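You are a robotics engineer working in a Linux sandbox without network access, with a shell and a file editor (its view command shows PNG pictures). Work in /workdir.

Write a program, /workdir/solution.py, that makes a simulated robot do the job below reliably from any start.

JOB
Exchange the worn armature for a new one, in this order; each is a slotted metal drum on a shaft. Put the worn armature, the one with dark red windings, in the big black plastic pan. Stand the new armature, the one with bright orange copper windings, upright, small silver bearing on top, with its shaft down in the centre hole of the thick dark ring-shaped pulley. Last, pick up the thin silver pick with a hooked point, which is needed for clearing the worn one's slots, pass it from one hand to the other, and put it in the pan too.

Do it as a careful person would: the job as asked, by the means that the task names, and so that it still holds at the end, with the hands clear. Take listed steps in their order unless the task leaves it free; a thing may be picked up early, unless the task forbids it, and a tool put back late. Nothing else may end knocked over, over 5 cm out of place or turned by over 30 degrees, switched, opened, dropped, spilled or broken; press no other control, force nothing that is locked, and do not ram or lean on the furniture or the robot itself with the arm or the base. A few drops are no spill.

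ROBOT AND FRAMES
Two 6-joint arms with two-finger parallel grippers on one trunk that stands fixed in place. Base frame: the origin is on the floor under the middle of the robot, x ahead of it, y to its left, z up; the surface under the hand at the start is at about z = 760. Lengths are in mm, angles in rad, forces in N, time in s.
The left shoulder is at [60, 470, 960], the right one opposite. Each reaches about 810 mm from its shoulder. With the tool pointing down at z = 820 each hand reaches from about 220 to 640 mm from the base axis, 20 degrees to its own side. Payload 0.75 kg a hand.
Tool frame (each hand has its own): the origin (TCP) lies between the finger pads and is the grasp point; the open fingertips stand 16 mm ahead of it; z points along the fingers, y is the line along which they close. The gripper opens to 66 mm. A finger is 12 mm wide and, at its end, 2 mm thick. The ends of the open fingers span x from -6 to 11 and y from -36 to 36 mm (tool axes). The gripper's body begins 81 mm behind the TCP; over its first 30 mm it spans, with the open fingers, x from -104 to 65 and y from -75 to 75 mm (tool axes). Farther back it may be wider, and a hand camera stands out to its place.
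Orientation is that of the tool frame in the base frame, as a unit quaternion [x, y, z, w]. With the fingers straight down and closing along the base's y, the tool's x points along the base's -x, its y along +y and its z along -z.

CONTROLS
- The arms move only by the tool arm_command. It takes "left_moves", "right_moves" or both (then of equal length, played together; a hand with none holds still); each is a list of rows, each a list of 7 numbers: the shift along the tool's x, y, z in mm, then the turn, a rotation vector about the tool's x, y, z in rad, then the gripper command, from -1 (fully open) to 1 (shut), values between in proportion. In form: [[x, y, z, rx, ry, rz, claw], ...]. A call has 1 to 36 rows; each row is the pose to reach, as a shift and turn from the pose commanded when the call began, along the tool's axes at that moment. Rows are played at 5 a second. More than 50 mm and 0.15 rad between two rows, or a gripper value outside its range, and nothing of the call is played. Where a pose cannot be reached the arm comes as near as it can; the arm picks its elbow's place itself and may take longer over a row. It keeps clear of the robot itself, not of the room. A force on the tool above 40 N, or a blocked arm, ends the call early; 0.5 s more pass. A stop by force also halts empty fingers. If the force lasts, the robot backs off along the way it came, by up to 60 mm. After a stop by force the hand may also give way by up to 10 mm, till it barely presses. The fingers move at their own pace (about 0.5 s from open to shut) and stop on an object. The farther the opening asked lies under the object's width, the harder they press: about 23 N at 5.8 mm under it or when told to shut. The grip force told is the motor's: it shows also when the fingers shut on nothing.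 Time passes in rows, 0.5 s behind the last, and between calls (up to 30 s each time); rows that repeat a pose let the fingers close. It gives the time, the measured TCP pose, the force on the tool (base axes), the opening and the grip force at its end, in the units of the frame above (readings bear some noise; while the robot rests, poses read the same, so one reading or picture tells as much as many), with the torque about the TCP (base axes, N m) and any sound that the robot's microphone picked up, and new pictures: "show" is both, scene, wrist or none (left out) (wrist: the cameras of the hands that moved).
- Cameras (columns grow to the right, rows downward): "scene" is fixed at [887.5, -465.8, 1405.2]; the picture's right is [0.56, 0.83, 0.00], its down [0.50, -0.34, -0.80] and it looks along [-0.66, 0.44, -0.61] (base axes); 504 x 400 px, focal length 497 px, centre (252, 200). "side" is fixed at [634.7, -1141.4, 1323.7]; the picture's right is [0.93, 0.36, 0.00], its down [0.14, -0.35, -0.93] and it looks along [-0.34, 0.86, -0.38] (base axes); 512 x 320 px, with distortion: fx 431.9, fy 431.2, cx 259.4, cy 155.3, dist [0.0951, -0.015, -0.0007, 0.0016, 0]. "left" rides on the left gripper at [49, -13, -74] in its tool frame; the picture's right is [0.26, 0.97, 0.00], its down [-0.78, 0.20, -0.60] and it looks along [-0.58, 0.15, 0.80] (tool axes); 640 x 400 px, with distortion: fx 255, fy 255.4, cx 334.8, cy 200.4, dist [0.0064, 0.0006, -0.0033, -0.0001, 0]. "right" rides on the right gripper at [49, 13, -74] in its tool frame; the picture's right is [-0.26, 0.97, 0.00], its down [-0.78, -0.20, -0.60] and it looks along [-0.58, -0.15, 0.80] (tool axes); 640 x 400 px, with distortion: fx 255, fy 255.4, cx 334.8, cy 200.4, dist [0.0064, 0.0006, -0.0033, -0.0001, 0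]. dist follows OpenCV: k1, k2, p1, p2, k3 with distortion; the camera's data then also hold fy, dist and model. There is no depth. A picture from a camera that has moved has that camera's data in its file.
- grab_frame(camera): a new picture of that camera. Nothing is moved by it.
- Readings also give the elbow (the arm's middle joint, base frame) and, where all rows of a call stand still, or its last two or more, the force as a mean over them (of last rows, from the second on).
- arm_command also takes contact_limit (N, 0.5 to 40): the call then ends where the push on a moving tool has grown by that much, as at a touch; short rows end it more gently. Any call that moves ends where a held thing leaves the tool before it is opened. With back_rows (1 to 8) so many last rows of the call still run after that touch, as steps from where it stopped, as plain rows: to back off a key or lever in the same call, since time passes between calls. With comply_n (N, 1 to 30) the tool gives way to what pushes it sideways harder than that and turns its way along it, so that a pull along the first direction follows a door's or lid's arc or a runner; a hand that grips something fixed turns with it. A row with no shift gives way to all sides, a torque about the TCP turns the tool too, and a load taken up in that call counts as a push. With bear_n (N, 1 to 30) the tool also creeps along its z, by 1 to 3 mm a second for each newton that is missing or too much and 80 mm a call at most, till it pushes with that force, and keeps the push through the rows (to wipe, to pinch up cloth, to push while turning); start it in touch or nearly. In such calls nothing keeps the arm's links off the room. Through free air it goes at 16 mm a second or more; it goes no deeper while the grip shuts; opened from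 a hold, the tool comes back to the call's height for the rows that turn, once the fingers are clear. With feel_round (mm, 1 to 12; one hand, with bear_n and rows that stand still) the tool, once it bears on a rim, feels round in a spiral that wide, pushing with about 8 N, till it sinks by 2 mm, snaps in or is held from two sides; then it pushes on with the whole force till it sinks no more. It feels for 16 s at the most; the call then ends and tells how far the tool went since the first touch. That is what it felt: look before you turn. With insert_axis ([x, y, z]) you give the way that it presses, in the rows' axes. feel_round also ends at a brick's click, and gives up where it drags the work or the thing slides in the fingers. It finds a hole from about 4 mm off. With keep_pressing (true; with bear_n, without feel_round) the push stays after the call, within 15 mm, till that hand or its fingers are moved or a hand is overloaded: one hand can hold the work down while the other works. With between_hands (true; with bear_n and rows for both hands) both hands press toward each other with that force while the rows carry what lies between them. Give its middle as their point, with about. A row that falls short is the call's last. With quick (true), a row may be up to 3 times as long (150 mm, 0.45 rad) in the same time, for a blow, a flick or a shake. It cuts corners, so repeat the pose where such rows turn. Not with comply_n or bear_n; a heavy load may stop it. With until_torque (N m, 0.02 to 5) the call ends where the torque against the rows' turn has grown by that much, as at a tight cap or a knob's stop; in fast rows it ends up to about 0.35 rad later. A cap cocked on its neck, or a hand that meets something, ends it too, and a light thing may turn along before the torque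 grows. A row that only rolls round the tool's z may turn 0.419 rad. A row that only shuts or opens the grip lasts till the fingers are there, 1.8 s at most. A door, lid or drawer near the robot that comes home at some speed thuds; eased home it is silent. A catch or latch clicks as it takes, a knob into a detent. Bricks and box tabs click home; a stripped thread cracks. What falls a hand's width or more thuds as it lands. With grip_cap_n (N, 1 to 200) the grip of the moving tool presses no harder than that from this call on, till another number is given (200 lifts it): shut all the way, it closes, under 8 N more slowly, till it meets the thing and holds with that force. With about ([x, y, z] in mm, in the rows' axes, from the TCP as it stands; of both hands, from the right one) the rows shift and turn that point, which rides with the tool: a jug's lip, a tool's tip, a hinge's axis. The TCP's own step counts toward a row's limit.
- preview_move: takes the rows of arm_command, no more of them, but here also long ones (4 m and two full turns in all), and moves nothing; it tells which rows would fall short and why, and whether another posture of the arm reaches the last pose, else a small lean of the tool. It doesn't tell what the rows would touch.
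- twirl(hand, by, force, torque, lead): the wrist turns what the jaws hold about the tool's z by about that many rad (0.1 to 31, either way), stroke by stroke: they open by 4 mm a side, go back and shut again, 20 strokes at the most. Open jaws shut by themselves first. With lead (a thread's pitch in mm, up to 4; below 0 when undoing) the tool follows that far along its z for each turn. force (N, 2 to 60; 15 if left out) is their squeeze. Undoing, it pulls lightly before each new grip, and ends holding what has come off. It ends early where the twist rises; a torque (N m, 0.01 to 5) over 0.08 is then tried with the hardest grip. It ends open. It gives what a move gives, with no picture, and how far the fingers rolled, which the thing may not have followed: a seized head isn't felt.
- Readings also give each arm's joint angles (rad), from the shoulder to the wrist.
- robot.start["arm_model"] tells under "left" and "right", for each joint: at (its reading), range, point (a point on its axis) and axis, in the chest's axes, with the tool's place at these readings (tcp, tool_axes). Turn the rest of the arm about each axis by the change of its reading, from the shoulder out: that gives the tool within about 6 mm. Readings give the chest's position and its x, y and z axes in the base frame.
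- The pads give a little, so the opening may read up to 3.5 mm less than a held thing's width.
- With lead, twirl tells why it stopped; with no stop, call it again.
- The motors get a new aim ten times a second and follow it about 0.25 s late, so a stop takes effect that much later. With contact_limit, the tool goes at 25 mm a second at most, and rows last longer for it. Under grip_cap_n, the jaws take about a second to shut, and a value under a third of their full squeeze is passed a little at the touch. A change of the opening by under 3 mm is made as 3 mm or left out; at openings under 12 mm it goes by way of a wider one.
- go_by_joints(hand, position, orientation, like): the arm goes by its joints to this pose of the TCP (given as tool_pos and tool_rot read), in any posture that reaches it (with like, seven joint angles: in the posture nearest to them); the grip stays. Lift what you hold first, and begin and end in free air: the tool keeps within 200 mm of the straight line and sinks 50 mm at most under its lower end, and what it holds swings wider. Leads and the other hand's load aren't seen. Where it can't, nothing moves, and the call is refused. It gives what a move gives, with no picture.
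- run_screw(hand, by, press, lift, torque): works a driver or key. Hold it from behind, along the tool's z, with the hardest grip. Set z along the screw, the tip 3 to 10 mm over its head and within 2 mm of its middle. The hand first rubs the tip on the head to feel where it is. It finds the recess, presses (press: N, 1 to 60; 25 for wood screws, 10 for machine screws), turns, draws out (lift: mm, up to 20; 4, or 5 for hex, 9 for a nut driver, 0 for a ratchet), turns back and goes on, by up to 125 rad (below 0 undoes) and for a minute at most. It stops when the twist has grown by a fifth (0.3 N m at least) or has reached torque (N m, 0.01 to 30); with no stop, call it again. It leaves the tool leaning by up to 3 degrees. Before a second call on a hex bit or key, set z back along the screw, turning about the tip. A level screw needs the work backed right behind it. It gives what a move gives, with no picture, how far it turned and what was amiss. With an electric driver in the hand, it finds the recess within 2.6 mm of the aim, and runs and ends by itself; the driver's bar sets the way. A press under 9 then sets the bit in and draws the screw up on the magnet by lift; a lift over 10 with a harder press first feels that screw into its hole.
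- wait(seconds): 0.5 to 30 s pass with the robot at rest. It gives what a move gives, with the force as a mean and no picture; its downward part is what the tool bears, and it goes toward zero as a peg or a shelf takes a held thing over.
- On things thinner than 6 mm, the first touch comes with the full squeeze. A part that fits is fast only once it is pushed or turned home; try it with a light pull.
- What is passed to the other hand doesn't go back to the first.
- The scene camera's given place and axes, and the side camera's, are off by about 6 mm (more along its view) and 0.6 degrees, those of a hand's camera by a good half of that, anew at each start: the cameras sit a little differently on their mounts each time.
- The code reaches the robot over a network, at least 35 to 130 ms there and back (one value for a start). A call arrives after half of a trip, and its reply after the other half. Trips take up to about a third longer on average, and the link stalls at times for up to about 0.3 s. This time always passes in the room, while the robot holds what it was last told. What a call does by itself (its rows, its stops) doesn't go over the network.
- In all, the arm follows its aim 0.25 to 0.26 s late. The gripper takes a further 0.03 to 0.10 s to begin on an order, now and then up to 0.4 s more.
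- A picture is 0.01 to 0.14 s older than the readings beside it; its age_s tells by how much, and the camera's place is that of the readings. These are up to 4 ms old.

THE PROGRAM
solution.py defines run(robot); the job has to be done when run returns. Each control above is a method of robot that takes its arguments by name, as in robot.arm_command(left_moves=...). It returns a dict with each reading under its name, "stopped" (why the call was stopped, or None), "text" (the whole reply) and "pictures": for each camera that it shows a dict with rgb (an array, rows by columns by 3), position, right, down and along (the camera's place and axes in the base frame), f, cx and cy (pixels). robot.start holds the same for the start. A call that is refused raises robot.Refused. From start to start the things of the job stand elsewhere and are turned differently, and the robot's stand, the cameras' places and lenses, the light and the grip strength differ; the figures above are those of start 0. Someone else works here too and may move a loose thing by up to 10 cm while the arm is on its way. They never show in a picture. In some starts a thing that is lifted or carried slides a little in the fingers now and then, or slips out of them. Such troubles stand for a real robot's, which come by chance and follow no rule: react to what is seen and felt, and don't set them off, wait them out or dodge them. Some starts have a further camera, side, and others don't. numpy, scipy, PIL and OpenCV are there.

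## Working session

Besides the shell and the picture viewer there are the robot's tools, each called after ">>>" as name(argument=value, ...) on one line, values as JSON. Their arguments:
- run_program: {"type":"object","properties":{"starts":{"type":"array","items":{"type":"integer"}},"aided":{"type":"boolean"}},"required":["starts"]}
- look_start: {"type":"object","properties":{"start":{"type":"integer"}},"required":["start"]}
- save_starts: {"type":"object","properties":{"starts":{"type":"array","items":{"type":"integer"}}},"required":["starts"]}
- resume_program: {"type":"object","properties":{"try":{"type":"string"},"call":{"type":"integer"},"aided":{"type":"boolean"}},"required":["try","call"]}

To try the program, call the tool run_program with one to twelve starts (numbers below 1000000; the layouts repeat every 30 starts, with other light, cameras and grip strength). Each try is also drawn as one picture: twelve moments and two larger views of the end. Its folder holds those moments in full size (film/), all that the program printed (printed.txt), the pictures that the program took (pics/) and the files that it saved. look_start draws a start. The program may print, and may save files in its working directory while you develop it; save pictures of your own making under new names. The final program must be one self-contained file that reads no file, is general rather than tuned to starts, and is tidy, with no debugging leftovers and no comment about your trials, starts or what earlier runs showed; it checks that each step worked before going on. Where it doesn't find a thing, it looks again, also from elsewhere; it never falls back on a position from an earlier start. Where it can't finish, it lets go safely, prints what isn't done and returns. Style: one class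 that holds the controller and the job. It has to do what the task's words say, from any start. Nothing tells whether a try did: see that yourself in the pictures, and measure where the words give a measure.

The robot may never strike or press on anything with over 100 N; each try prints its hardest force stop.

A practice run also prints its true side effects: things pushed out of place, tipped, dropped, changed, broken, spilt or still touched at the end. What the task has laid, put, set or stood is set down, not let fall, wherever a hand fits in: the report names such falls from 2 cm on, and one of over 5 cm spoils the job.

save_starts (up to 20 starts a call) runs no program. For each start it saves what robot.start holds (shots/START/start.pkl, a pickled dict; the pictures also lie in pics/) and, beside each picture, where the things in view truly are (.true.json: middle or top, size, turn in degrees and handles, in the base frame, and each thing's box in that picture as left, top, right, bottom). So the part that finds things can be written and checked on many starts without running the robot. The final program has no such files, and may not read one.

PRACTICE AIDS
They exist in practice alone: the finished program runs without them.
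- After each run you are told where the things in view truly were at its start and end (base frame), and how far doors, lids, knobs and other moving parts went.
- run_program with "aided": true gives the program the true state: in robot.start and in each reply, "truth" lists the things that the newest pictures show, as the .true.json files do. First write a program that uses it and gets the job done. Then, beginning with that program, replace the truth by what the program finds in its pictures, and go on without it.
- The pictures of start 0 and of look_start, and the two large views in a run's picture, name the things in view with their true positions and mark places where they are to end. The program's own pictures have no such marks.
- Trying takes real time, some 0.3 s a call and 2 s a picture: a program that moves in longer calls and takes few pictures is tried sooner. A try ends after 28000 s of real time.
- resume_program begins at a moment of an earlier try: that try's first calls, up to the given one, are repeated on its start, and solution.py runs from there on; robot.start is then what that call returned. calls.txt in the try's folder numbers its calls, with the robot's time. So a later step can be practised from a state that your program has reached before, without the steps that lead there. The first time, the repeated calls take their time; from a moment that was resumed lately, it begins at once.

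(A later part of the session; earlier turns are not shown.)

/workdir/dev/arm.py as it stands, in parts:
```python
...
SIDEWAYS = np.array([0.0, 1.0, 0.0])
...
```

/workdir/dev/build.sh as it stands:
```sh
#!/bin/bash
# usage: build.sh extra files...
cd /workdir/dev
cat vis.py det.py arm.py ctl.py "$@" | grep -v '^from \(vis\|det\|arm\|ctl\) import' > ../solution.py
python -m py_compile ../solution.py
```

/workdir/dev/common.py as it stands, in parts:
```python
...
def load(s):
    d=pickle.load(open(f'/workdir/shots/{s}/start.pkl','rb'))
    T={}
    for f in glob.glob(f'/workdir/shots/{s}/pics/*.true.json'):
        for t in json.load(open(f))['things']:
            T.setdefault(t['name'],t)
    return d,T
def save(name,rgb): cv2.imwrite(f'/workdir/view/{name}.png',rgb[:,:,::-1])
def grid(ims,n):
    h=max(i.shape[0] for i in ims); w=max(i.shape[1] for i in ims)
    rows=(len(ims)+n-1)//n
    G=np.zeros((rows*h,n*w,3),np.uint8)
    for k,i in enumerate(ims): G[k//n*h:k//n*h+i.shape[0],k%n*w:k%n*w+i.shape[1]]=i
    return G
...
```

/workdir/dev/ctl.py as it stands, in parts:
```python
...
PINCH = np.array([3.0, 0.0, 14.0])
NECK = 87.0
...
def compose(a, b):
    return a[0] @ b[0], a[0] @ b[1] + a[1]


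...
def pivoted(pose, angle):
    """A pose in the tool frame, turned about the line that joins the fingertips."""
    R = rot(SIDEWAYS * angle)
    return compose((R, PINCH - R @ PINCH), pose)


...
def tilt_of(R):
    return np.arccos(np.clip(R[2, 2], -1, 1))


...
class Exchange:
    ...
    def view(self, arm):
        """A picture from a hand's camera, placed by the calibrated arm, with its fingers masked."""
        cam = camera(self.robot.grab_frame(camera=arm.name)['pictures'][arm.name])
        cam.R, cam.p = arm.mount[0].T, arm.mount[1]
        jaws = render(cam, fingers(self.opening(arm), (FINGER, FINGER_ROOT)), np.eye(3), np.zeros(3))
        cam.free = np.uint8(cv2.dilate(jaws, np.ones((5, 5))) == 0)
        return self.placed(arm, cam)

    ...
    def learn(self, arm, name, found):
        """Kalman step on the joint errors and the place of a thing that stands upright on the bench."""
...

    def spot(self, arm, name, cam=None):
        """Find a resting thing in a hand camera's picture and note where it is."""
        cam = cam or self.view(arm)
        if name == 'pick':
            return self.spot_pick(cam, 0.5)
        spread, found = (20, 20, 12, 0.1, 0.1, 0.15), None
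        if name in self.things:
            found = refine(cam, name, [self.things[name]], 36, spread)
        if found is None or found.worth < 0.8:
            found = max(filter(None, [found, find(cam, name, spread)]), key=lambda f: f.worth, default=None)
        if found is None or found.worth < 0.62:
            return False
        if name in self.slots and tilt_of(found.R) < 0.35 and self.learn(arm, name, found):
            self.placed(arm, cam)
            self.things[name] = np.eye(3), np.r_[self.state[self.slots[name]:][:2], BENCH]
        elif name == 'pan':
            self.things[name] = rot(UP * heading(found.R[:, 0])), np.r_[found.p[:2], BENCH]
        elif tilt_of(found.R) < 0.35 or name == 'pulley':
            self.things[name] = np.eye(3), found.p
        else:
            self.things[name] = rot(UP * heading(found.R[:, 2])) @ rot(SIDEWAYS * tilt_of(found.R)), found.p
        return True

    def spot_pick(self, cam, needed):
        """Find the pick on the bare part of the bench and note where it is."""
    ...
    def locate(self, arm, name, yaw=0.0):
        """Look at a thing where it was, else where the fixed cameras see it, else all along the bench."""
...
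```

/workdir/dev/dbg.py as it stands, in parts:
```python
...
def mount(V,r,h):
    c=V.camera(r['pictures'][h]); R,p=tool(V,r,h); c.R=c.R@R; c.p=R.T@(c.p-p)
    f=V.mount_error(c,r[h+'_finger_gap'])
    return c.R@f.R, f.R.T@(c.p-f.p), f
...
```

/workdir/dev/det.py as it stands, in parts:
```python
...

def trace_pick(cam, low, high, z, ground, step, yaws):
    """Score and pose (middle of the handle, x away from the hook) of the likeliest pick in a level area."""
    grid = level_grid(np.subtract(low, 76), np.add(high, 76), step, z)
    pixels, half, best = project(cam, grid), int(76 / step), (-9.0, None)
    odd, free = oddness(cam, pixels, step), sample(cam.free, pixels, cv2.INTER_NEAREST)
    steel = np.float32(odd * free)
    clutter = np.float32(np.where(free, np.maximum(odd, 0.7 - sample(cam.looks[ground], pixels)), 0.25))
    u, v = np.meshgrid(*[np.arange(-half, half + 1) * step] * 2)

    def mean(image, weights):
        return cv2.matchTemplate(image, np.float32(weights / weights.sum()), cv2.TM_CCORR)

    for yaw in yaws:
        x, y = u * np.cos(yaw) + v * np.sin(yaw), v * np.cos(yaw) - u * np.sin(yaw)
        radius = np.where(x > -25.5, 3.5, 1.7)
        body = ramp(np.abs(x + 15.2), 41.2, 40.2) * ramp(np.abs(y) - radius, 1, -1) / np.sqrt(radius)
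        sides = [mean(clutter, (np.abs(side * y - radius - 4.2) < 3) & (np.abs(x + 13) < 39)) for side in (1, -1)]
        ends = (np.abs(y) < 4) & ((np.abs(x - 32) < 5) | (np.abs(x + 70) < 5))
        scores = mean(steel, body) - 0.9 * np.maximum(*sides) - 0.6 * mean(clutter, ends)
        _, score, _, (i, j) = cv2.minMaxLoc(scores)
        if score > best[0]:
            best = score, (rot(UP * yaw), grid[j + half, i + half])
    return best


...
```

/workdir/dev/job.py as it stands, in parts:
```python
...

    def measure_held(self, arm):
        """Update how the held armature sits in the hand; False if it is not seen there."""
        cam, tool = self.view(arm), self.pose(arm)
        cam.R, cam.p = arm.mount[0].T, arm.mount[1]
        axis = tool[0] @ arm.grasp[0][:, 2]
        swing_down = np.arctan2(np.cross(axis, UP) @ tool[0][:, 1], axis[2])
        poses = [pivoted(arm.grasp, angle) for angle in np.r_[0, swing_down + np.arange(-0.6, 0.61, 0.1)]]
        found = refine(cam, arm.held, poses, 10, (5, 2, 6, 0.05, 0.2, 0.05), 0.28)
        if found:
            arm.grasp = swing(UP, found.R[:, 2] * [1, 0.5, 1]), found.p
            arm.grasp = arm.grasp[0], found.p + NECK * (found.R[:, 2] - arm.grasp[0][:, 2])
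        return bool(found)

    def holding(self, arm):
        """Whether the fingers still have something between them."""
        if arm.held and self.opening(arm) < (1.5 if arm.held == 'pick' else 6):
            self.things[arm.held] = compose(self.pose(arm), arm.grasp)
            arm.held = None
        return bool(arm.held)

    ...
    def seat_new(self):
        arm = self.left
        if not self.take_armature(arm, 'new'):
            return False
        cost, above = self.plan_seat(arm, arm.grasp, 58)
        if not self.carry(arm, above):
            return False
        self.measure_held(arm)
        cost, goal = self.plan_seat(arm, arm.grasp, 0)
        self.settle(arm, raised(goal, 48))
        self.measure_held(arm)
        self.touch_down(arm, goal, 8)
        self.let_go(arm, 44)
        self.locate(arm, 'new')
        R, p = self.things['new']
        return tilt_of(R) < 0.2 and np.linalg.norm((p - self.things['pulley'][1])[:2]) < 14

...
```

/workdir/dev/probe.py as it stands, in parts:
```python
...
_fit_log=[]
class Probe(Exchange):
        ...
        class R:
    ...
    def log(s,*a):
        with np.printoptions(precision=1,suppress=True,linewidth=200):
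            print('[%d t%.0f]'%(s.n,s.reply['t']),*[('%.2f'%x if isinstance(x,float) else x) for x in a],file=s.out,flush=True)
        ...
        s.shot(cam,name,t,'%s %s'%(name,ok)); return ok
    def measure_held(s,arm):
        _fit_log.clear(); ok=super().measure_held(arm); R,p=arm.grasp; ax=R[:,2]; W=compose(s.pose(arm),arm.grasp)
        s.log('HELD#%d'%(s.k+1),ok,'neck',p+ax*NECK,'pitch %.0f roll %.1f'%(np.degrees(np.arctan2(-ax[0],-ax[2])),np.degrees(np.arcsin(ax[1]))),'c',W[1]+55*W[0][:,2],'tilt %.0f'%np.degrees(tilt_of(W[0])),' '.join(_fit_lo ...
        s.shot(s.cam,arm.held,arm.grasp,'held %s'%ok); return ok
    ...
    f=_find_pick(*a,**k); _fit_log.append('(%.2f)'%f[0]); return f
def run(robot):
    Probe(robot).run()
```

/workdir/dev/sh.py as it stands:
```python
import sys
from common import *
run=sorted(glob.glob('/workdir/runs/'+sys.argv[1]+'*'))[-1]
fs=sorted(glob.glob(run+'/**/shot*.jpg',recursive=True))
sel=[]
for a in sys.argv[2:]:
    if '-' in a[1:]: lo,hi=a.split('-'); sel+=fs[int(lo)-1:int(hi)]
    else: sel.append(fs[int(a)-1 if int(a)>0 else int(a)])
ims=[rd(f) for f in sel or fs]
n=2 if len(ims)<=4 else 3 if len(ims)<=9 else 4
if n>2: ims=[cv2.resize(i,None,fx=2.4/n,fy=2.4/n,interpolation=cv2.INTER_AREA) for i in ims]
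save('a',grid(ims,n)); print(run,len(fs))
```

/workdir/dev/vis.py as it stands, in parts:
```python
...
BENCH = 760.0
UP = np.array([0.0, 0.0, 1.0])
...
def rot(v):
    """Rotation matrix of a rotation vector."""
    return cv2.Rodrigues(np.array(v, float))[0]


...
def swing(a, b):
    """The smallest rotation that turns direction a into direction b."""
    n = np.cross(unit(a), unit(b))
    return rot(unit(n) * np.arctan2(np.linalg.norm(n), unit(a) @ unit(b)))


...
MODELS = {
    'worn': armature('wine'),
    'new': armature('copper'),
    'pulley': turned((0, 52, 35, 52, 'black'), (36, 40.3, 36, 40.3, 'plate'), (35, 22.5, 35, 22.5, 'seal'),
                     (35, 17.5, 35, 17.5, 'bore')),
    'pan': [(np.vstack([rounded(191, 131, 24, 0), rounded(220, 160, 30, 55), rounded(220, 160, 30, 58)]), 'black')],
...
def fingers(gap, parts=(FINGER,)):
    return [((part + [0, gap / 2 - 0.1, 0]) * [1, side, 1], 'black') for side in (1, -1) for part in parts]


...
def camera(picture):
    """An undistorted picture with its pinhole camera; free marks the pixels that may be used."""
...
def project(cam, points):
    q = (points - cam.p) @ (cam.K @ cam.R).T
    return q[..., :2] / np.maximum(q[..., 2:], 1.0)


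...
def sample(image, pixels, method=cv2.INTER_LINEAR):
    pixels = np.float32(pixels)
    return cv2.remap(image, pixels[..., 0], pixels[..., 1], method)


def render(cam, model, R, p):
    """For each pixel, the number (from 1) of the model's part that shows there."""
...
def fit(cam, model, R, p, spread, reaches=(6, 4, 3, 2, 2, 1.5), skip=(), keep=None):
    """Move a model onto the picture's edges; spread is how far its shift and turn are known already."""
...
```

View /workdir/view/a.png

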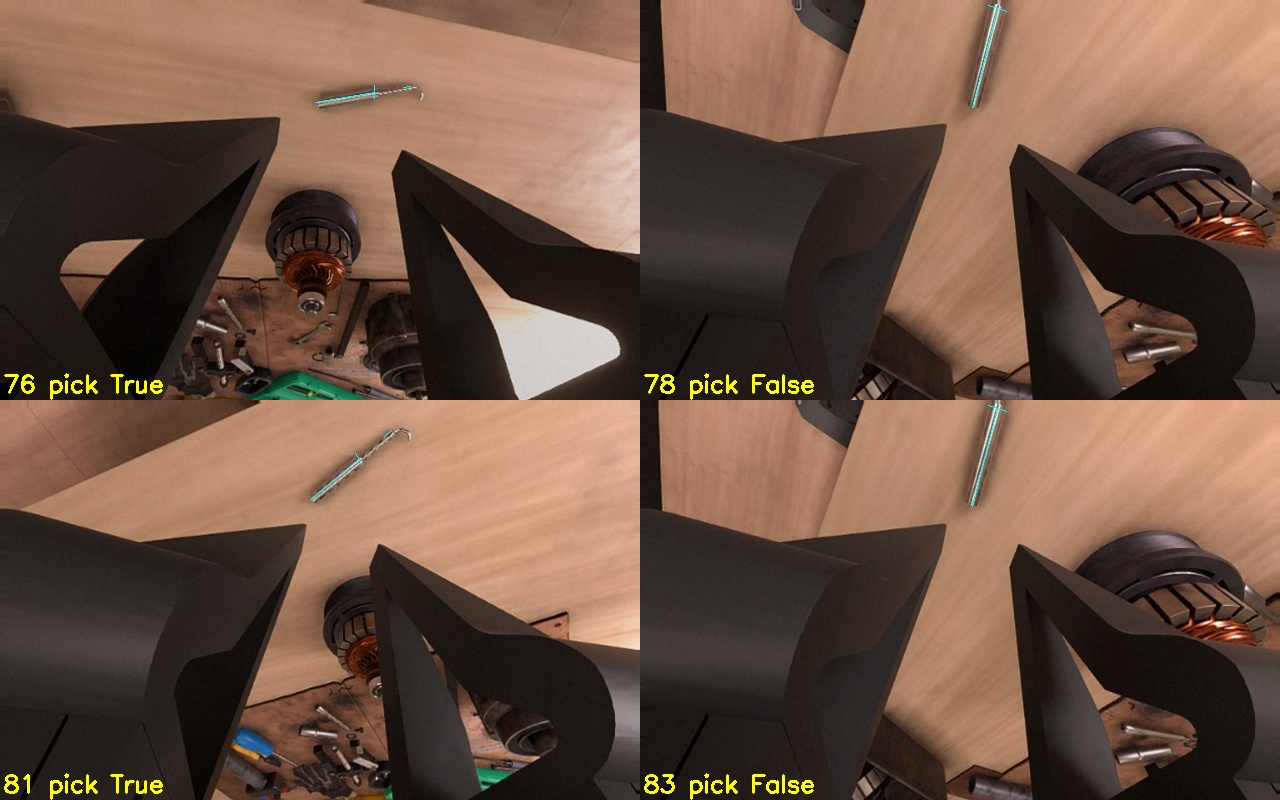

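View /workdir/start0/pics/000_scene.png

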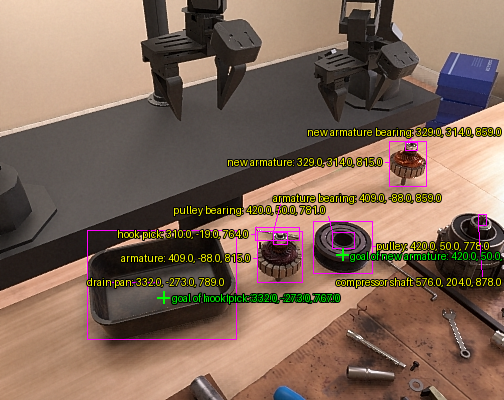

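```bash
cd /workdir/dev; python - <<'E'
import re
s=open('det.py').read()
s=s.replace("scores = mean(steel, body) - 0.9","scores = mean(steel, body) / np.maximum(mean(free, body), 0.65) - 0.9")
s=s.replace("sample(cam.free, pixels, cv2.INTER_NEAREST)\n    steel","np.float32(sample(cam.free, pixels, cv2.INTER_NEAREST))\n    steel")
s+='''

def follow_pick(cam, pose, z=BENCH + 3.5, ground='bench'):
    """Score and pose of the pick close to where it was seen last."""
    (R, p), turns = pose, np.arange(-0.2, 0.21, 0.025)
    return trace_pick(cam, p[:2] - 20, p[:2] + 20, z, ground, 0.7, np.arctan2(R[1, 0], R[0, 0]) + turns)
'''
open('det.py','w').write(s)
E
cat >> common.py <<'E'
def loadcam(V,path,placed=True):
    d=pickle.load(open(path,'rb')); pic=dict(d['pic']); pic['rgb']=cv2.imdecode(pic['rgb'],1)
    c=V.camera(pic); c.R,c.p=d['R'],d['p']; c.free=np.unpackbits(d['free'])[:c.free.size].reshape(c.free.shape).copy()
    return c,d
E
cat > t14.py <<'E'
from dbg import *
import det as V
for n in (76,78,81,83,86,88):
    c,d=loadcam(V,f'../runs/007_start3/cam{n:03d}.pkl')
    s,(R,p)=V.follow_pick(c,d['things']['pick']); print(n,'%.2f'%s,p,np.degrees(np.arctan2(R[1,0],R[0,0])), d['truth']['hook pick'])
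E
python t14.py; cat t13.py; python t13.py | tail -45
```

```text
76 0.62 [325.9  61.1 763.5] -73.43239448782708 {'name': 'hook pick', 'centre': [318.0, 79.0, 764.0], 'size': [89.0, 16.0, 9.0], 'yaw': -71.0, 'tilt': 0, 'foot_top_z': [760.0, 769.0]}
78 0.51 [326.6  56.5 763.5] -72.00000000000001 {'name': 'hook pick', 'centre': [318.0, 79.0, 764.0], 'size': [89.0, 16.0, 9.0], 'yaw': -71.0, 'tilt': 0, 'foot_top_z': [760.0, 769.0]}
81 0.66 [327.3  59.3 763.5] -70.56760551217296 {'name': 'hook pick', 'centre': [318.0, 79.0, 764.0], 'size': [89.0, 16.0, 9.0], 'yaw': -71.0, 'tilt': 0, 'foot_top_z': [760.0, 769.0]}
83 0.52 [325.9  58.4 763.5] -72.00000000000003 {'name': 'hook pick', 'centre': [318.0, 79.0, 764.0], 'size': [89.0, 16.0, 9.0], 'yaw': -71.0, 'tilt': 0, 'foot_top_z': [760.0, 769.0]}
86 0.65 [326.6  59.1 763.5] -73.43239448782708 {'name': 'hook pick', 'centre': [318.0, 79.0, 764.0], 'size': [89.0, 16.0, 9.0], 'yaw': -71.0, 'tilt': 0, 'foot_top_z': [760.0, 769.0]}
88 0.52 [326.4  57.  763.5] -73.43239448782708 {'name': 'hook pick', 'centre': [318.0, 79.0, 764.0], 'size': [89.0, 16.0, 9.0], 'yaw': -71.0, 'tilt': 0, 'foot_top_z': [760.0, 769.0]}
import det as V
from dbg import *
import time
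ims=[]
def test(c,T,tag):
    t=T['hook pick']
    for n,m in (('armature','worn'),('new armature','new'),('pulley','pulley'),('drain pan','pan')):
        f=V.find(c,m,(15,15,10,0.1,0.1,0.1))
        if f and f.worth>0.6: c.free[cv2.dilate(V.render(c,V.MODELS[m],f.R,f.p),np.ones((5,5)))>0]=0
    t0=time.time(); sc,(R,p)=V.find_pick(c,(225,-300),(T['pulley']['centre'][0]+30,400)); t0=time.time()-t0
    e=p-R[:,0]*19-t['centre']; dy=(np.degrees(np.arctan2(R[1,0],R[0,0]))-t['yaw']+180)%360-180
    x=V.project(c,np.array([p+R[:,0]*25,p-R[:,0]*60])); cv2.line(c.free,tuple(np.int32(x[0])),tuple(np.int32(x[1])),0,25)
    s2,(R2,p2)=V.find_pick(c,(225,-300),(T['pulley']['centre'][0]+30,400))
    print(tag,'%.2f'%sc,np.int32(e[:2]),int(dy),'| next %.2f'%s2,np.int32(p2[:2]),'%.1fs'%t0,'BAD' if np.abs(e).max()>35 or abs(dy)>15 else '')
for s in range(0,40):
    d,T=load(s)
    if 'hook pick' in T: test(V.camera(d['pictures']['scene']),T,s)
0 0.39 [-2  4] 179 | next 0.11 [208 280] 0.6s BAD
1 0.78 [-3 14] 0 | next 0.09 [284 233] 0.5s 
2 0.79 [-4  4] 0 | next 0.48 [539   4] 0.8s 
3 0.71 [ -4 -18] 0 | next 0.31 [ 320 -238] 0.8s 
4 0.58 [-13  13] 2 | next 0.06 [243 216] 0.5s 
5 0.82 [5 0] 0 | next 0.34 [477 -56] 0.6s 
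6 0.50 [ 0 12] 0 | next 0.35 [244 318] 0.8s 
7 0.83 [0 6] 0 | next 0.11 [221 -86] 0.5s 
8 0.74 [-24  10] -1 | next 0.33 [ 474 -267] 0.8s 
9 0.70 [3 2] 2 | next 0.15 [ 325 -207] 0.8s 
10 0.83 [0 8] 0 | next 0.18 [254 -76] 0.8s 
11 0.64 [-1  0] 0 | next 0.29 [ 223 -275] 0.5s 
12 0.75 [-1 -9] 0 | next 0.17 [521 140] 0.8s 
13 0.83 [-2 -1] 0 | next 0.08 [228 323] 0.9s 
14 0.27 [ 3 14] -3 | next 0.06 [403 259] 0.6s 
15 0.68 [-24 -17] 0 | next 0.33 [465  35] 0.5s 
16 0.63 [-4 -3] 1 | next 0.33 [ 253 -275] 0.8s 
17 0.85 [  1 -19] 0 | next 0.26 [475 134] 0.5s 
18 0.74 [12 12] 0 | next 0.38 [217 405] 0.5s 
19 0.56 [-7  3] -1 | next 0.22 [ 250 -217] 0.8s 
20 0.58 [-6 12] 1 | next 0.08 [210 402] 0.5s 
21 0.66 [-11  -5] 2 | next 0.22 [224 289] 0.7s 
22 0.64 [ 7 -8] 1 | next 0.40 [232 364] 0.8s 
23 0.73 [-4 -7] -1 | next 0.20 [248 343] 0.8s 
24 0.76 [-3  9] 0 | next 0.45 [488 109] 0.5s 
25 0.56 [3 2] 1 | next 0.32 [524 104] 0.8s 
26 0.71 [-6 14] 1 | next 0.24 [243 274] 0.9s 
27 0.66 [ 0 11] -2 | next 0.22 [475 158] 0.5s 
28 0.87 [-5 -3] 0 | next 0.19 [519  95] 0.7s 
29 0.56 [ 0 -6] 0 | next 0.34 [207 400] 0.5s 
30 0.82 [-7  0] 0 | next 0.34 [482 102] 0.5s 
31 0.77 [4 9] -1 | next 0.07 [402 367] 0.5s 
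32 0.16 [ 10 -17] 10 | next 0.07 [287 402] 0.8s 
33 0.80 [4 6] 0 | next 0.26 [ 251 -242] 0.8s 
34 0.55 [-11  -3] -2 | next 0.31 [468 145] 0.5s 
35 0.88 [-4  9] 0 | next 0.08 [216 163] 0.5s 
36 0.38 [10  0] -2 | next 0.21 [233 355] 0.8s 
37 0.87 [9 0] 0 | next 0.32 [214 197] 0.5s 
38 0.79 [ 2 -5] 0 | next 0.05 [ 260 -221] 0.8s 
39 0.73 [-20  12] 2 | next 0.09 [236 187] 0.8s 
```

```bash
cd /workdir/dev; python - <<'E'
s=open('det.py').read()
s=s.replace("def trace_pick(cam, low, high, z, ground, step, yaws):","def trace_pick(cam, low, high, z, ground, step, yaws, shown=1.0):")
s=s.replace("np.maximum(mean(free, body), 0.65)","np.maximum(mean(free, body), shown)")
s=s.replace("np.arctan2(R[1, 0], R[0, 0]) + turns)","np.arctan2(R[1, 0], R[0, 0]) + turns, 0.65)")
open('det.py','w').write(s)
s=open('ctl.py').read()
s=s.replace("""    def spot(self, arm, name, cam=None):
        \"\"\"Find a resting thing in a hand camera's picture and note where it is.\"\"\"
        cam = cam or self.view(arm)
        if name == 'pick':
            return self.spot_pick(cam, 0.5)
""","""    def spot(self, arm, name, cam=None):
        \"\"\"Find a resting thing in a hand camera's picture and note where it is.\"\"\"
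        cam = cam or self.view(arm)
        if name == 'pick' and self.pose(arm)[1][2] < BENCH + 130:
            score, pose = follow_pick(cam, self.things['pick'])
            if score > 0.33:
                self.things['pick'] = pose
            return score > 0.33
        if name == 'pick':
            return self.spot_pick(cam, 0.5)
""")
open('ctl.py','w').write(s)
s=open('probe.py').read()
s=s.replace("def run(robot):","""_follow=follow_pick
def follow_pick(*a,**k):
    f=_follow(*a,**k); _fit_log.append('(f%.2f)'%f[0]); return f
def run(robot):""")
open('probe.py','w').write(s)
E
./build.sh job.py probe.py
```

```text
(no output)
```

>>> run_program(starts=[3], aided=true)

```text
start 3: the program ran to its end; ended at 194 s after 107 calls; force stops 0; side effects: none; picture: runs/008_start3/film.png
truly, at the start (base frame, mm): armature middle [503.0, -97.0, 815.0], turned 54.0 degrees; drain pan middle [408.0, -324.0, 789.0], turned 149.0 degrees; new armature middle [366.0, 290.0, 815.0], turned -51.0 degrees; pulley bore top [470.0, 50.0, 763.0], turned -90.0 degrees; hook pick middle [318.0, 79.0, 764.0], turned -71.0 degrees; armature bearing middle [503.0, -97.0, 859.0], turned to -0.0 degrees (shut 0.0, open 360.0); scorched slot wedge middle [475.0, -117.0, 829.0], turned 54.0 degrees; new armature bearing middle [366.0, 290.0, 859.0], turned to -0.0 degrees (shut 0.0, open 360.0); scorched slot wedge middle [503.0, -132.0, 829.0], turned 54.0 degrees; pulley middle [470.0, 50.0, 778.0], turned -90.0 degrees; pulley bearing middle [470.0, 50.0, 781.0], turned to -0.0 degrees (shut 0.0, open 360.0); compressor shaft middle [626.0, 204.0, 878.0], turned to -0.0 degrees (shut 0.0, open 360.0); socket wrench middle [584.0, 100.0,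 768.0], turned 4.0 degrees; compressor middle [630.0, 211.0, 820.0], turned -90.0 degrees; screwdriver middle [720.0, -201.0, 778.0], turned 17.0 degrees; extension bar middle [664.0, -56.0, 770.0], turned -164.0 degrees
truly, at the end (base frame, mm): armature middle [420.0, -343.0, 801.0], turned 39.0 degrees; drain pan middle [411.0, -325.0, 789.0], turned 149.0 degrees; new armature middle [467.0, 50.0, 818.0], turned -69.0 degrees; hook pick middle [352.0, -301.0, 768.0], turned 47.0 degrees; scorched slot wedge middle [411.0, -348.0, 837.0], turned 39.0 degrees; slot wedge middle [401.0, -358.0, 825.0], turned 39.0 degrees; slot wedge middle [405.0, -367.0, 820.0], turned 39.0 degrees; slot wedge middle [399.0, -337.0, 828.0], turned 39.0 degrees; armature bearing middle [456.0, -343.0, 828.0], turned to 0.0 degrees (shut 0.0, open 360.0); compressor shaft middle [626.0, 204.0, 878.0], turned to -0.0 degrees (shut 0.0, open 360.0); new armature bearing middle [467.0, 50.0, 862.0], turned to 0.0 degrees (shut 0.0, open 360.0); compressor middle [630.0, 211.0, 820.0], turned -90.0 degrees
truly, parts that move: armature bearing turns from 0 (shut) to 360 (open) degrees: -0 at the start, -0 to -0 on the way, 0 at the end; new armature bearing turns from 0 (shut) to 360 (open) degrees: -0 at the start, -0 to -0 on the way, 0 at the end; pulley bearing turns from 0 (shut) to 360 (open) degrees: -0 at the start, -0 to -0 on the way, -0 at the end; compressor shaft turns from 0 (shut) to 360 (open) degrees: -0 at the start, -0 to -0 on the way, -0 at the end; long nose pliers handle turns from 0 (shut) to 32 (open) degrees: 0 at the start, 0 to 0 on the way, 0 at the end
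worn True
new True
pick True
```

View /workdir/runs/008_start3/film.png

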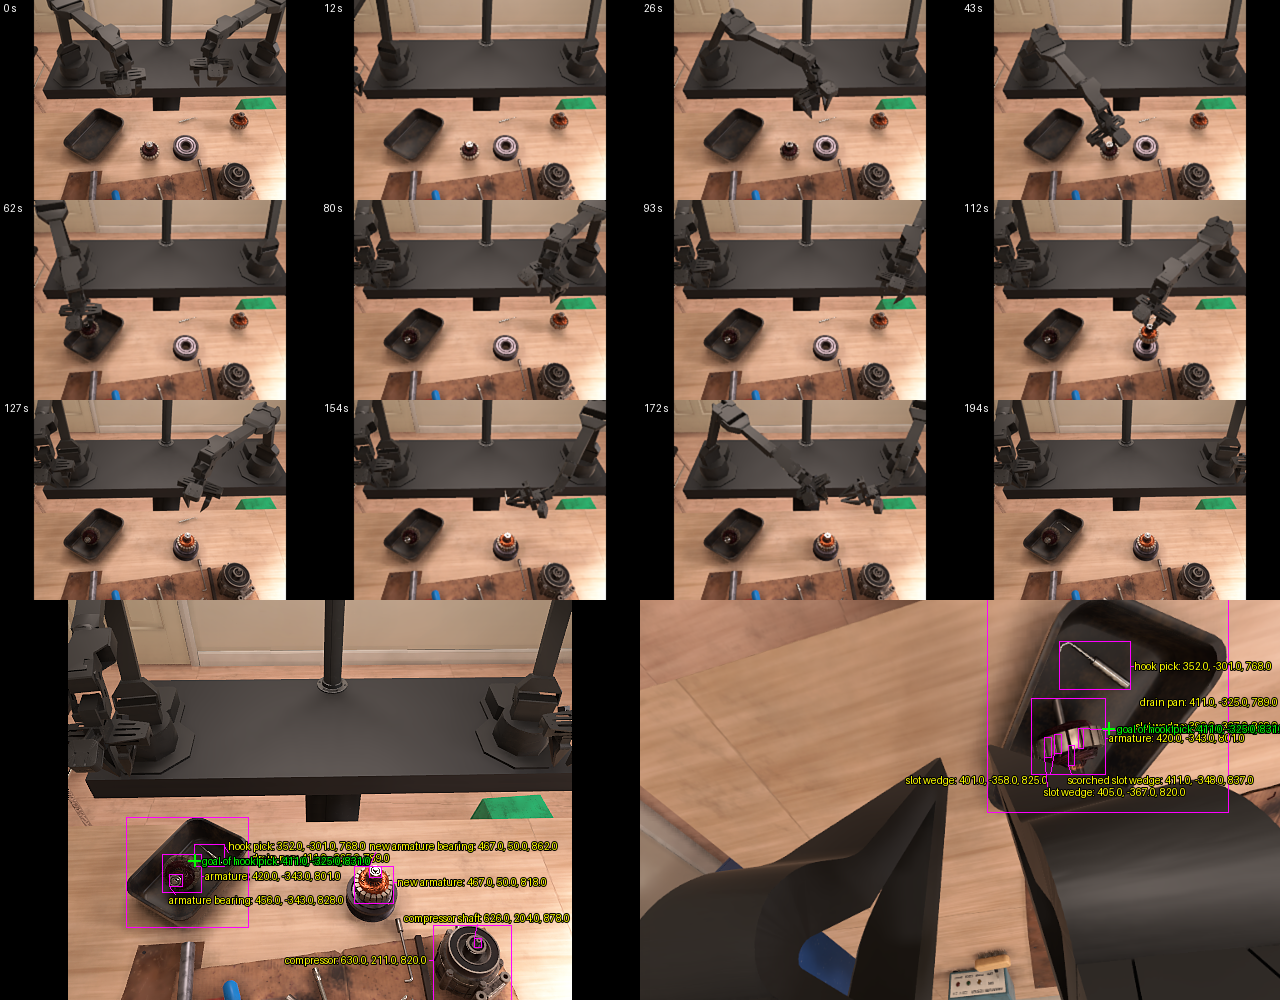

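```bash
cd /workdir/dev; cat ../runs/008_start3/trace.txt | cut -c1-170 | sed -n '/take_pick/,$p'; ls ../runs/008_start3/cam*|tail -5
```

```text
[75 t126] >> take_pick left
[75 t126] >> locate left pick
[75 t126] >> overview pick
[77 t130]  move l [314  44 925] err [ 0.3 -0.1  3.1] 0.3 F [ 2 -2  5] gap 44.50 
[78 t130] spot#27 l pick True [326.7  58.9 763.5] tilt 0 az -73 (0.64) true [318  79 764] tilt 0 yaw -71.0 off [-2.1  0.4 -0.3  5.7 -1.8  2.4]
[79 t136]  move l [331  41 856] err [-1.3 -1.9  2.5] 0.4 F [ 1 -4  5] gap 26.20 
[80 t136] spot#28 l pick True [325.9  57.4 763.5] tilt 0 az -73 (f0.52) true [318  79 764] tilt 0 yaw -71.0 off [-2.1  0.4 -0.3  5.7 -1.8  2.4]
[81 t138]  move l [331  40 801] err [ 0.5  1.4 -0.6] 0.3 F [ 2 -3  5] gap 26.20 
[82 t138] spot#29 l pick True [325.8  57.3 763.5] tilt 0 az -70 (f0.53) true [318  79 764] tilt 0 yaw -71.0 off [-2.1  0.4 -0.3  5.7 -1.8  2.4]
[82 t138] >> touch_down left
[83 t140]  move l [331  40 784] err [-0.9  1.5 -2.5] 0.5 F [-4  6  3] gap 26.20 
[84 t141]  move l [331  40 784] err [-0.2  0.  -2.4] 0.2 F [ 2 -4 -6] gap 26.20 
[85 t142]  move l [331  40 784] err [-0.7 -0.1 -1.3] 0.3 F [-2  3 -7] gap 26.20 
[86 t143]  move l [331  40 770] err [-0.2 -0.7  7.9] 0.2 F [-1  1 15] gap 26.20 
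[87 t145]  grip l [16  9  0  0]  gap 7.70 23.10 
[88 t147]  move l [337  41 827] err [-4.6 -1.2 -5.4] 0.7 F [ 1  0 -9] gap 7.70 
[88 t147] << take_pick True
[88 t147] >> pass_pick
[89 t154]  move l [337  71 905] err [ 0.1 -0.6  2.2] 0.3 F [ 2 -2  5] gap 7.70 
[90 t155]  move l [337  71 905] err [-0.7 -0.5  0.1] 0.2 F [ 2 -2  6] gap 7.70 
[91 t161]  move r [307  10 959] err [1.1 0.5 2.8] 0.3 F [1 2 6] gap 29.80 
[92 t163]  move r [307  35 928] err [2.  0.3 1.7] 0.7 F [ -7 -13   0] gap 29.80 
[93 t164]  move r [307  35 928] err [0.5 1.6 1.1] 0.7 F [ -7 -12   0] gap 29.80 
[95 t166]  move r [307  55 905] err [1.1 1.6 0.4] 0.5 F [ -9 -15   0] gap 29.80 
[96 t167]  move r [307  55 905] err [ 0.1 -0.2 -1. ] 0.8 F [ 6 12 -3] gap 29.80 
[98 t169]  grip r [18  9  0  0]  gap 8.30 23.10 
[98 t169] >> let_go left
[99 t170]  grip l [10 26 26]  gap 26.60 0.10 
[100 t172]  move l [334 126 926] err [-1.1 -0.5  0.3] 0.5 F [11 -8 -8] gap 26.60 
[101 t177]  move l [ 320  430 1000] err [-2.2  1.6  0.6] 0.8 F [13 -1  3] gap 26.60 
[101 t177] << pass_pick True
[101 t177] >> lay_pick right
[102 t182]  move r [ 359 -290  879] err [0.5 1.  2.9] 0.7 F [0 2 6] gap 8.00 
[102 t182] >> touch_down right
[103 t185]  move r [ 359 -290  787] err [0.6 0.4 0.5] 0.1 F [3 1 5] gap 8.00 
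[104 t187]  move r [ 359 -290  774] err [1.2 0.6 6. ] 0.4 F [ 0  0 28] gap 8.00 
[104 t187] >> let_go right
[105 t188]  grip r [11 18 18]  gap 15.00 0.00 
[106 t190]  move r [ 360 -288  840] err [1.7 0.5 1.1] 0.6 F [  0   0 -10] gap 17.90 
[106 t190] << lay_pick True
[107 t194]  move r [ 320 -430 1000] err [ 0.2 -1.1  1.5] 0.5 F [12  1  0] gap 17.90 
../runs/008_start3/cam078.pkl
../runs/008_start3/cam080.pkl
../runs/008_start3/cam082.pkl
../runs/008_start3/cam094.pkl
../runs/008_start3/cam097.pkl
```

```bash
cd /workdir/dev; cat > t15.py <<'E'
from dbg import *
import ctl as V, sys
ims=[]
for path in sys.argv[1:]:
    c,d=loadcam(V,path)
    (R,p),gap,grasp=d['other']
    im=(255*(c.rgb/255.)**0.6).astype(np.uint8)
    im[cv2.Canny(V.render(c,V.fingers(gap),R,p)*25,5,5)>0]=(0,255,255)
    P=V.compose((R,p),grasp)
    for a,b in (([25.5,0,0],[-25.5,0,0]),([-25.5,-5,0],[-25.5,5,0]),([-50,0,0],[-56,0,0])): cv2.line(im,*[tuple(np.int32(V.project(c,P[0]@x+P[1])+.5)) for x in (a,b)],(255,255,0))
    ims.append(im)
save('a',grid(ims,2))
E
python t15.py ../runs/008_start3/cam094.pkl ../runs/008_start3/cam097.pkl ../runs/008_start3/cam080.pkl ../runs/008_start3/cam082.pkl 2>&1 | tail -3 || true; python t15.py ../runs/008_start3/cam094.pkl ../runs/008_start3/cam097.pkl
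```

```text
(no output)
```

View /workdir/view/a.png

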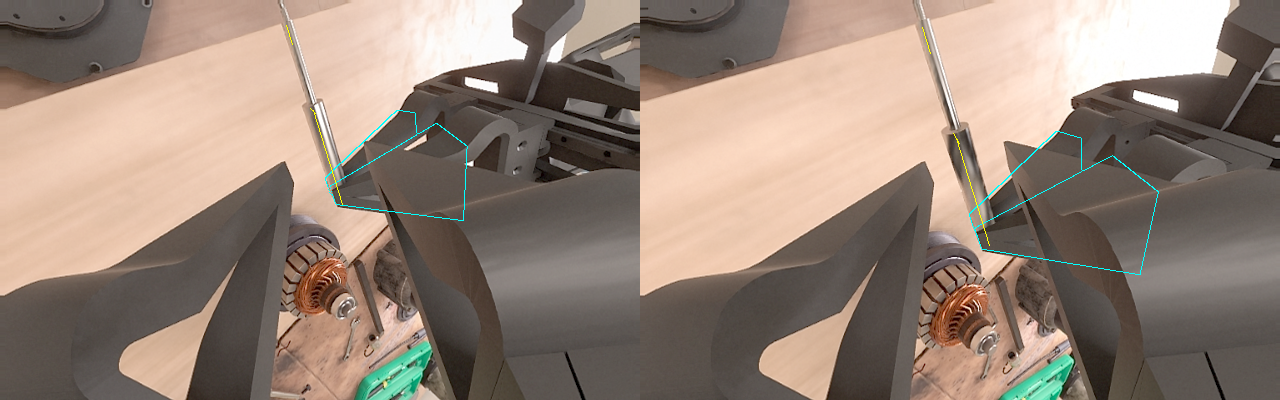

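```bash
cd /workdir/dev; grep HELD ../runs/00[678]*/trace.txt | cut -c1-200; python sh.py 007 10 11 23 24 25 26
```

```text
../runs/007_start3/trace.txt:[30 t51] HELD#11 True neck [ 2.2 -0.7 15.9] pitch 17 roll -0.6 c [502.9 -93.8 834.2] tilt 6 (s0.43 w0.73) true [503 -97 833] tilt 1 yaw 54.0
../runs/007_start3/trace.txt:[32 t58] HELD#12 True neck [ 2.5 -0.6 14.7] pitch 20 roll -0.3 c [ 404.6 -339.6  904.3] tilt 18 (s0.34 w0.60) true [ 406 -340  902] tilt 9 yaw 14.0
../runs/007_start3/trace.txt:[63 t106] HELD#23 True neck [ 0.5  0.2 13.5] pitch 11 roll 0.0 c [373.4 291.4 847.7] tilt 0 (s0.53 w0.83) true [368 289 848] tilt 1 yaw -51.0
../runs/007_start3/trace.txt:[65 t112] HELD#24 True neck [ 0.4 -0.1 13.7] pitch 11 roll -0.2 c [470.7  54.8 875.3] tilt 0 (s0.51 w0.78) true [467  53 874] tilt 0 yaw -68.0
../runs/007_start3/trace.txt:[67 t114] HELD#25 True neck [-2.8  0.5 14.5] pitch 20 roll 0.5 c [469.8  54.9 865.9] tilt 8 (s0.38 w0.64) true [467  52 864] tilt 0 yaw -68.0
../runs/008_start3/trace.txt:[29 t50] HELD#11 True neck [ 5.7 -0.  13.7] pitch 11 roll 0.2 c [503.9 -93.9 836.6] tilt 0 (s0.52 w0.81) true [505 -96 836] tilt 0 yaw 54.0
../runs/008_start3/trace.txt:[31 t57] HELD#12 True neck [ 2.4  0.5 14.7] pitch 19 roll 0.5 c [ 404.3 -340.8  902.5] tilt 23 (s0.31 w0.56) true [ 405 -342  903] tilt 16 yaw 14.0
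../runs/008_start3/trace.txt:[62 t105] HELD#23 True neck [ 1.5  0.6 14.5] pitch 11 roll 0.6 c [372.3 291.3 845.5] tilt 0 (s0.44 w0.75) true [367 289 845] tilt 0 yaw -51.0
../runs/008_start3/trace.txt:[64 t112] HELD#24 True neck [-1.1  1.4 14.1] pitch 16 roll 1.2 c [470.2  55.1 875.6] tilt 5 (s0.41 w0.70) true [466  53 873] tilt 0 yaw -67.0
../runs/008_start3/trace.txt:[67 t115] HELD#25 True neck [-1.7  0.6 15.4] pitch 19 roll 0.6 c [467.9  55.3 864.3] tilt 4 (s0.40 w0.66) true [465  53 863] tilt 5 yaw -67.0
/workdir/runs/007_start3 32
```

View /workdir/view/a.png

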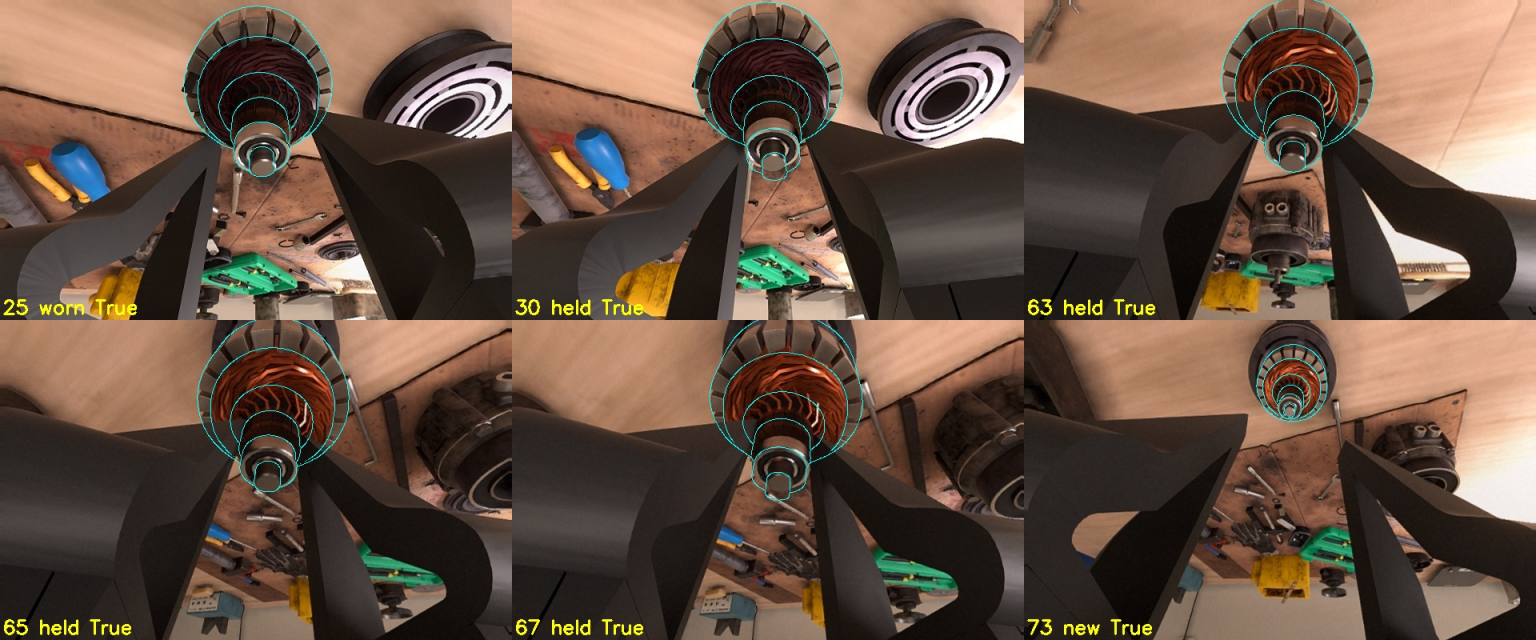

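```bash
cd /workdir/dev; cat > t16.py <<'E'
from dbg import *
import ctl as V, sys, time
for path in sorted(glob.glob('../runs/00[78]*/cam*.pkl')):
    d=pickle.load(open(path,'rb'))
    if d['held'] not in ('worn','new'): continue
    c,d=loadcam(V,path); c.R,c.p=d['mount'][0].T,d['mount'][1]
    t=d['truth']['armature' if d['held']=='worn' else 'new armature']
    res=[]; t0=time.time()
    for a in np.arange(-0.3,0.31,0.075):
        f=V.fit(c,V.MODELS[d['held']],*V.pivoted(d['grasp'],a),(3,1.5,3,0.03,0.1,0.03),(5,3,2,2,1.5))
        ax=f.R[:,2]; res.append((f.support,np.degrees(np.arctan2(-ax[0],-ax[2])),f.p+87*ax,np.degrees(V.tilt_of(d['tool'][0]@f.R))))
    print(path[8:],'true tilt',t['tilt'],' '.join('%.2f:%.0f'%r[:2] for r in res),'best',max(res,key=lambda r:r[0])[2],'tilt %.0f'%max(res,key=lambda r:r[0])[3],'%.1fs'%(time.time()-t0))
E
python t16.py
```

```text
007_start3/cam030.pkl true tilt 1 0.25:-6 0.27:1 0.33:7 0.40:8 0.52:12 0.51:12 0.51:12 0.25:24 0.20:28 best [ 5.8 -0.1 15.5] tilt 1 0.1s
007_start3/cam032.pkl true tilt 9 0.31:-2 0.27:6 0.30:12 0.42:16 0.47:18 0.37:18 0.35:21 0.27:27 0.21:34 best [ 2.  -0.7 15.9] tilt 16 0.1s
007_start3/cam063.pkl true tilt 1 0.28:-7 0.30:-3 0.30:6 0.54:11 0.56:11 0.56:11 0.56:11 0.20:24 0.23:31 best [ 0.5 -0.1 13.7] tilt 1 0.1s
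007_start3/cam065.pkl true tilt 0 0.27:-8 0.26:-2 0.28:2 0.37:9 0.52:12 0.52:12 0.34:13 0.26:21 0.20:28 best [ 0.4 -0.2 13.8] tilt 1 0.1s
007_start3/cam067.pkl true tilt 0 0.28:-8 0.28:-2 0.29:5 0.43:9 0.53:11 0.52:11 0.29:16 0.24:22 0.22:29 best [ 0.5 -0.1 13.5] tilt 0 0.1s
008_start3/cam029.pkl true tilt 0 0.28:-6 0.25:-2 0.40:5 0.39:10 0.52:11 0.52:11 0.51:11 0.22:27 0.23:31 best [ 5.7  0.  13.8] tilt 0 0.1s
008_start3/cam031.pkl true tilt 16 0.27:-7 0.25:-2 0.37:5 0.46:10 0.54:11 0.54:11 0.30:17 0.23:25 0.23:29 best [ 5.8  0.1 13.5] tilt 15 0.1s
008_start3/cam062.pkl true tilt 0 0.26:-6 0.28:-2 0.27:2 0.55:11 0.56:11 0.57:11 0.57:11 0.21:28 0.28:30 best [ 1.6 -0.1 14.6] tilt 0 0.1s
008_start3/cam064.pkl true tilt 0 0.28:-7 0.24:-3 0.29:3 0.43:10 0.49:11 0.51:12 0.37:13 0.23:27 0.21:29 best [ 1.7 -0.1 14.5] tilt 1 0.1s
008_start3/cam067.pkl true tilt 5 0.31:-3 0.24:3 0.29:11 0.39:16 0.42:16 0.41:19 0.34:24 0.29:28 0.27:32 best [-1.3  1.4 14.4] tilt 1 0.1s
```

```bash
cd /workdir/dev; python - <<'E'
s=open('job.py').read()
a=s.index("    def measure_held"); b=s.index("    def holding")
s=s[:a]+'''    def measure_held(self, arm):
        """Update how the held armature sits in the hand; False if it is not seen there."""
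        cam, model, spread = self.view(arm), MODELS[arm.held], (3, 1.5, 3, 0.03, 0.1, 0.03)
        cam.R, cam.p = arm.mount[0].T, arm.mount[1]
        best = fit(cam, model, *arm.grasp, spread)
        if best.support < 0.46:
            upright = self.pose(arm)[0][2]
            pitch, plumb = (np.arctan2(-axis[0], -axis[2]) for axis in (arm.grasp[0][:, 2], upright))
            for angle in np.arange(min(pitch, plumb) - 0.2, max(pitch, plumb) + 0.2, 0.07):
                R = rot(SIDEWAYS * (angle + np.pi))
                for across, neck in ((0, NECK), (-4, NECK), (4, NECK), (0, NECK + 6), (0, NECK + 12)):
                    found = fit(cam, model, R, PINCH + R @ [across, 0, -neck], spread, (5, 3, 2, 2, 1.5))
                    best = found if found.support > best.support + 0.02 else best
        if best.support > 0.34:
            R = swing(UP, best.R[:, 2] * [1, 0.5, 1])
            arm.grasp = R, best.p + NECK * (best.R[:, 2] - R[:, 2])
        return best.support > 0.34

'''+s[b:]
s=s.replace("""        self.locate(arm, 'new')
        R, p = self.things['new']
        return tilt_of""","""        self.locate(arm, 'new')
        R, p = self.things['new']
        return tilt_of""")
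open('job.py','w').write(s)
s=open('ctl.py').read()
s=s.replace("""        if name in self.slots and tilt_of(found.R) < 0.35 and self.learn(arm, name, found):""","""        stacked = name == 'new' and 'pulley' in self.things and np.linalg.norm(found.p - self.things['pulley'][1]) < 50
        if name in self.slots and tilt_of(found.R) < 0.35 and not stacked and self.learn(arm, name, found):""")
open('ctl.py','w').write(s)
s=open('probe.py').read()
s=s.replace("""def run(robot):
    Probe(robot).run()""","""def run(robot):
    p=Probe(robot)
    try: p.run()
    except Exception as e:
        import traceback; p.log(traceback.format_exc()); print('CRASH',repr(e))""")
s=s.replace("_fit_log.clear(); ok=super().measure_held(arm);","_fit_log.clear(); _sup.clear(); ok=super().measure_held(arm); _fit_log.append('s%.2f>%.2f'%(_sup[0],max(_sup)));")
s=s.replace("_follow=follow_pick","""_sup=[]; _fit=fit
def fit(*a,**k):
    f=_fit(*a,**k); _sup.append(f.support); return f
_follow=follow_pick""")
open('probe.py','w').write(s)
E
./build.sh job.py probe.py
```

```text
(no output)
```

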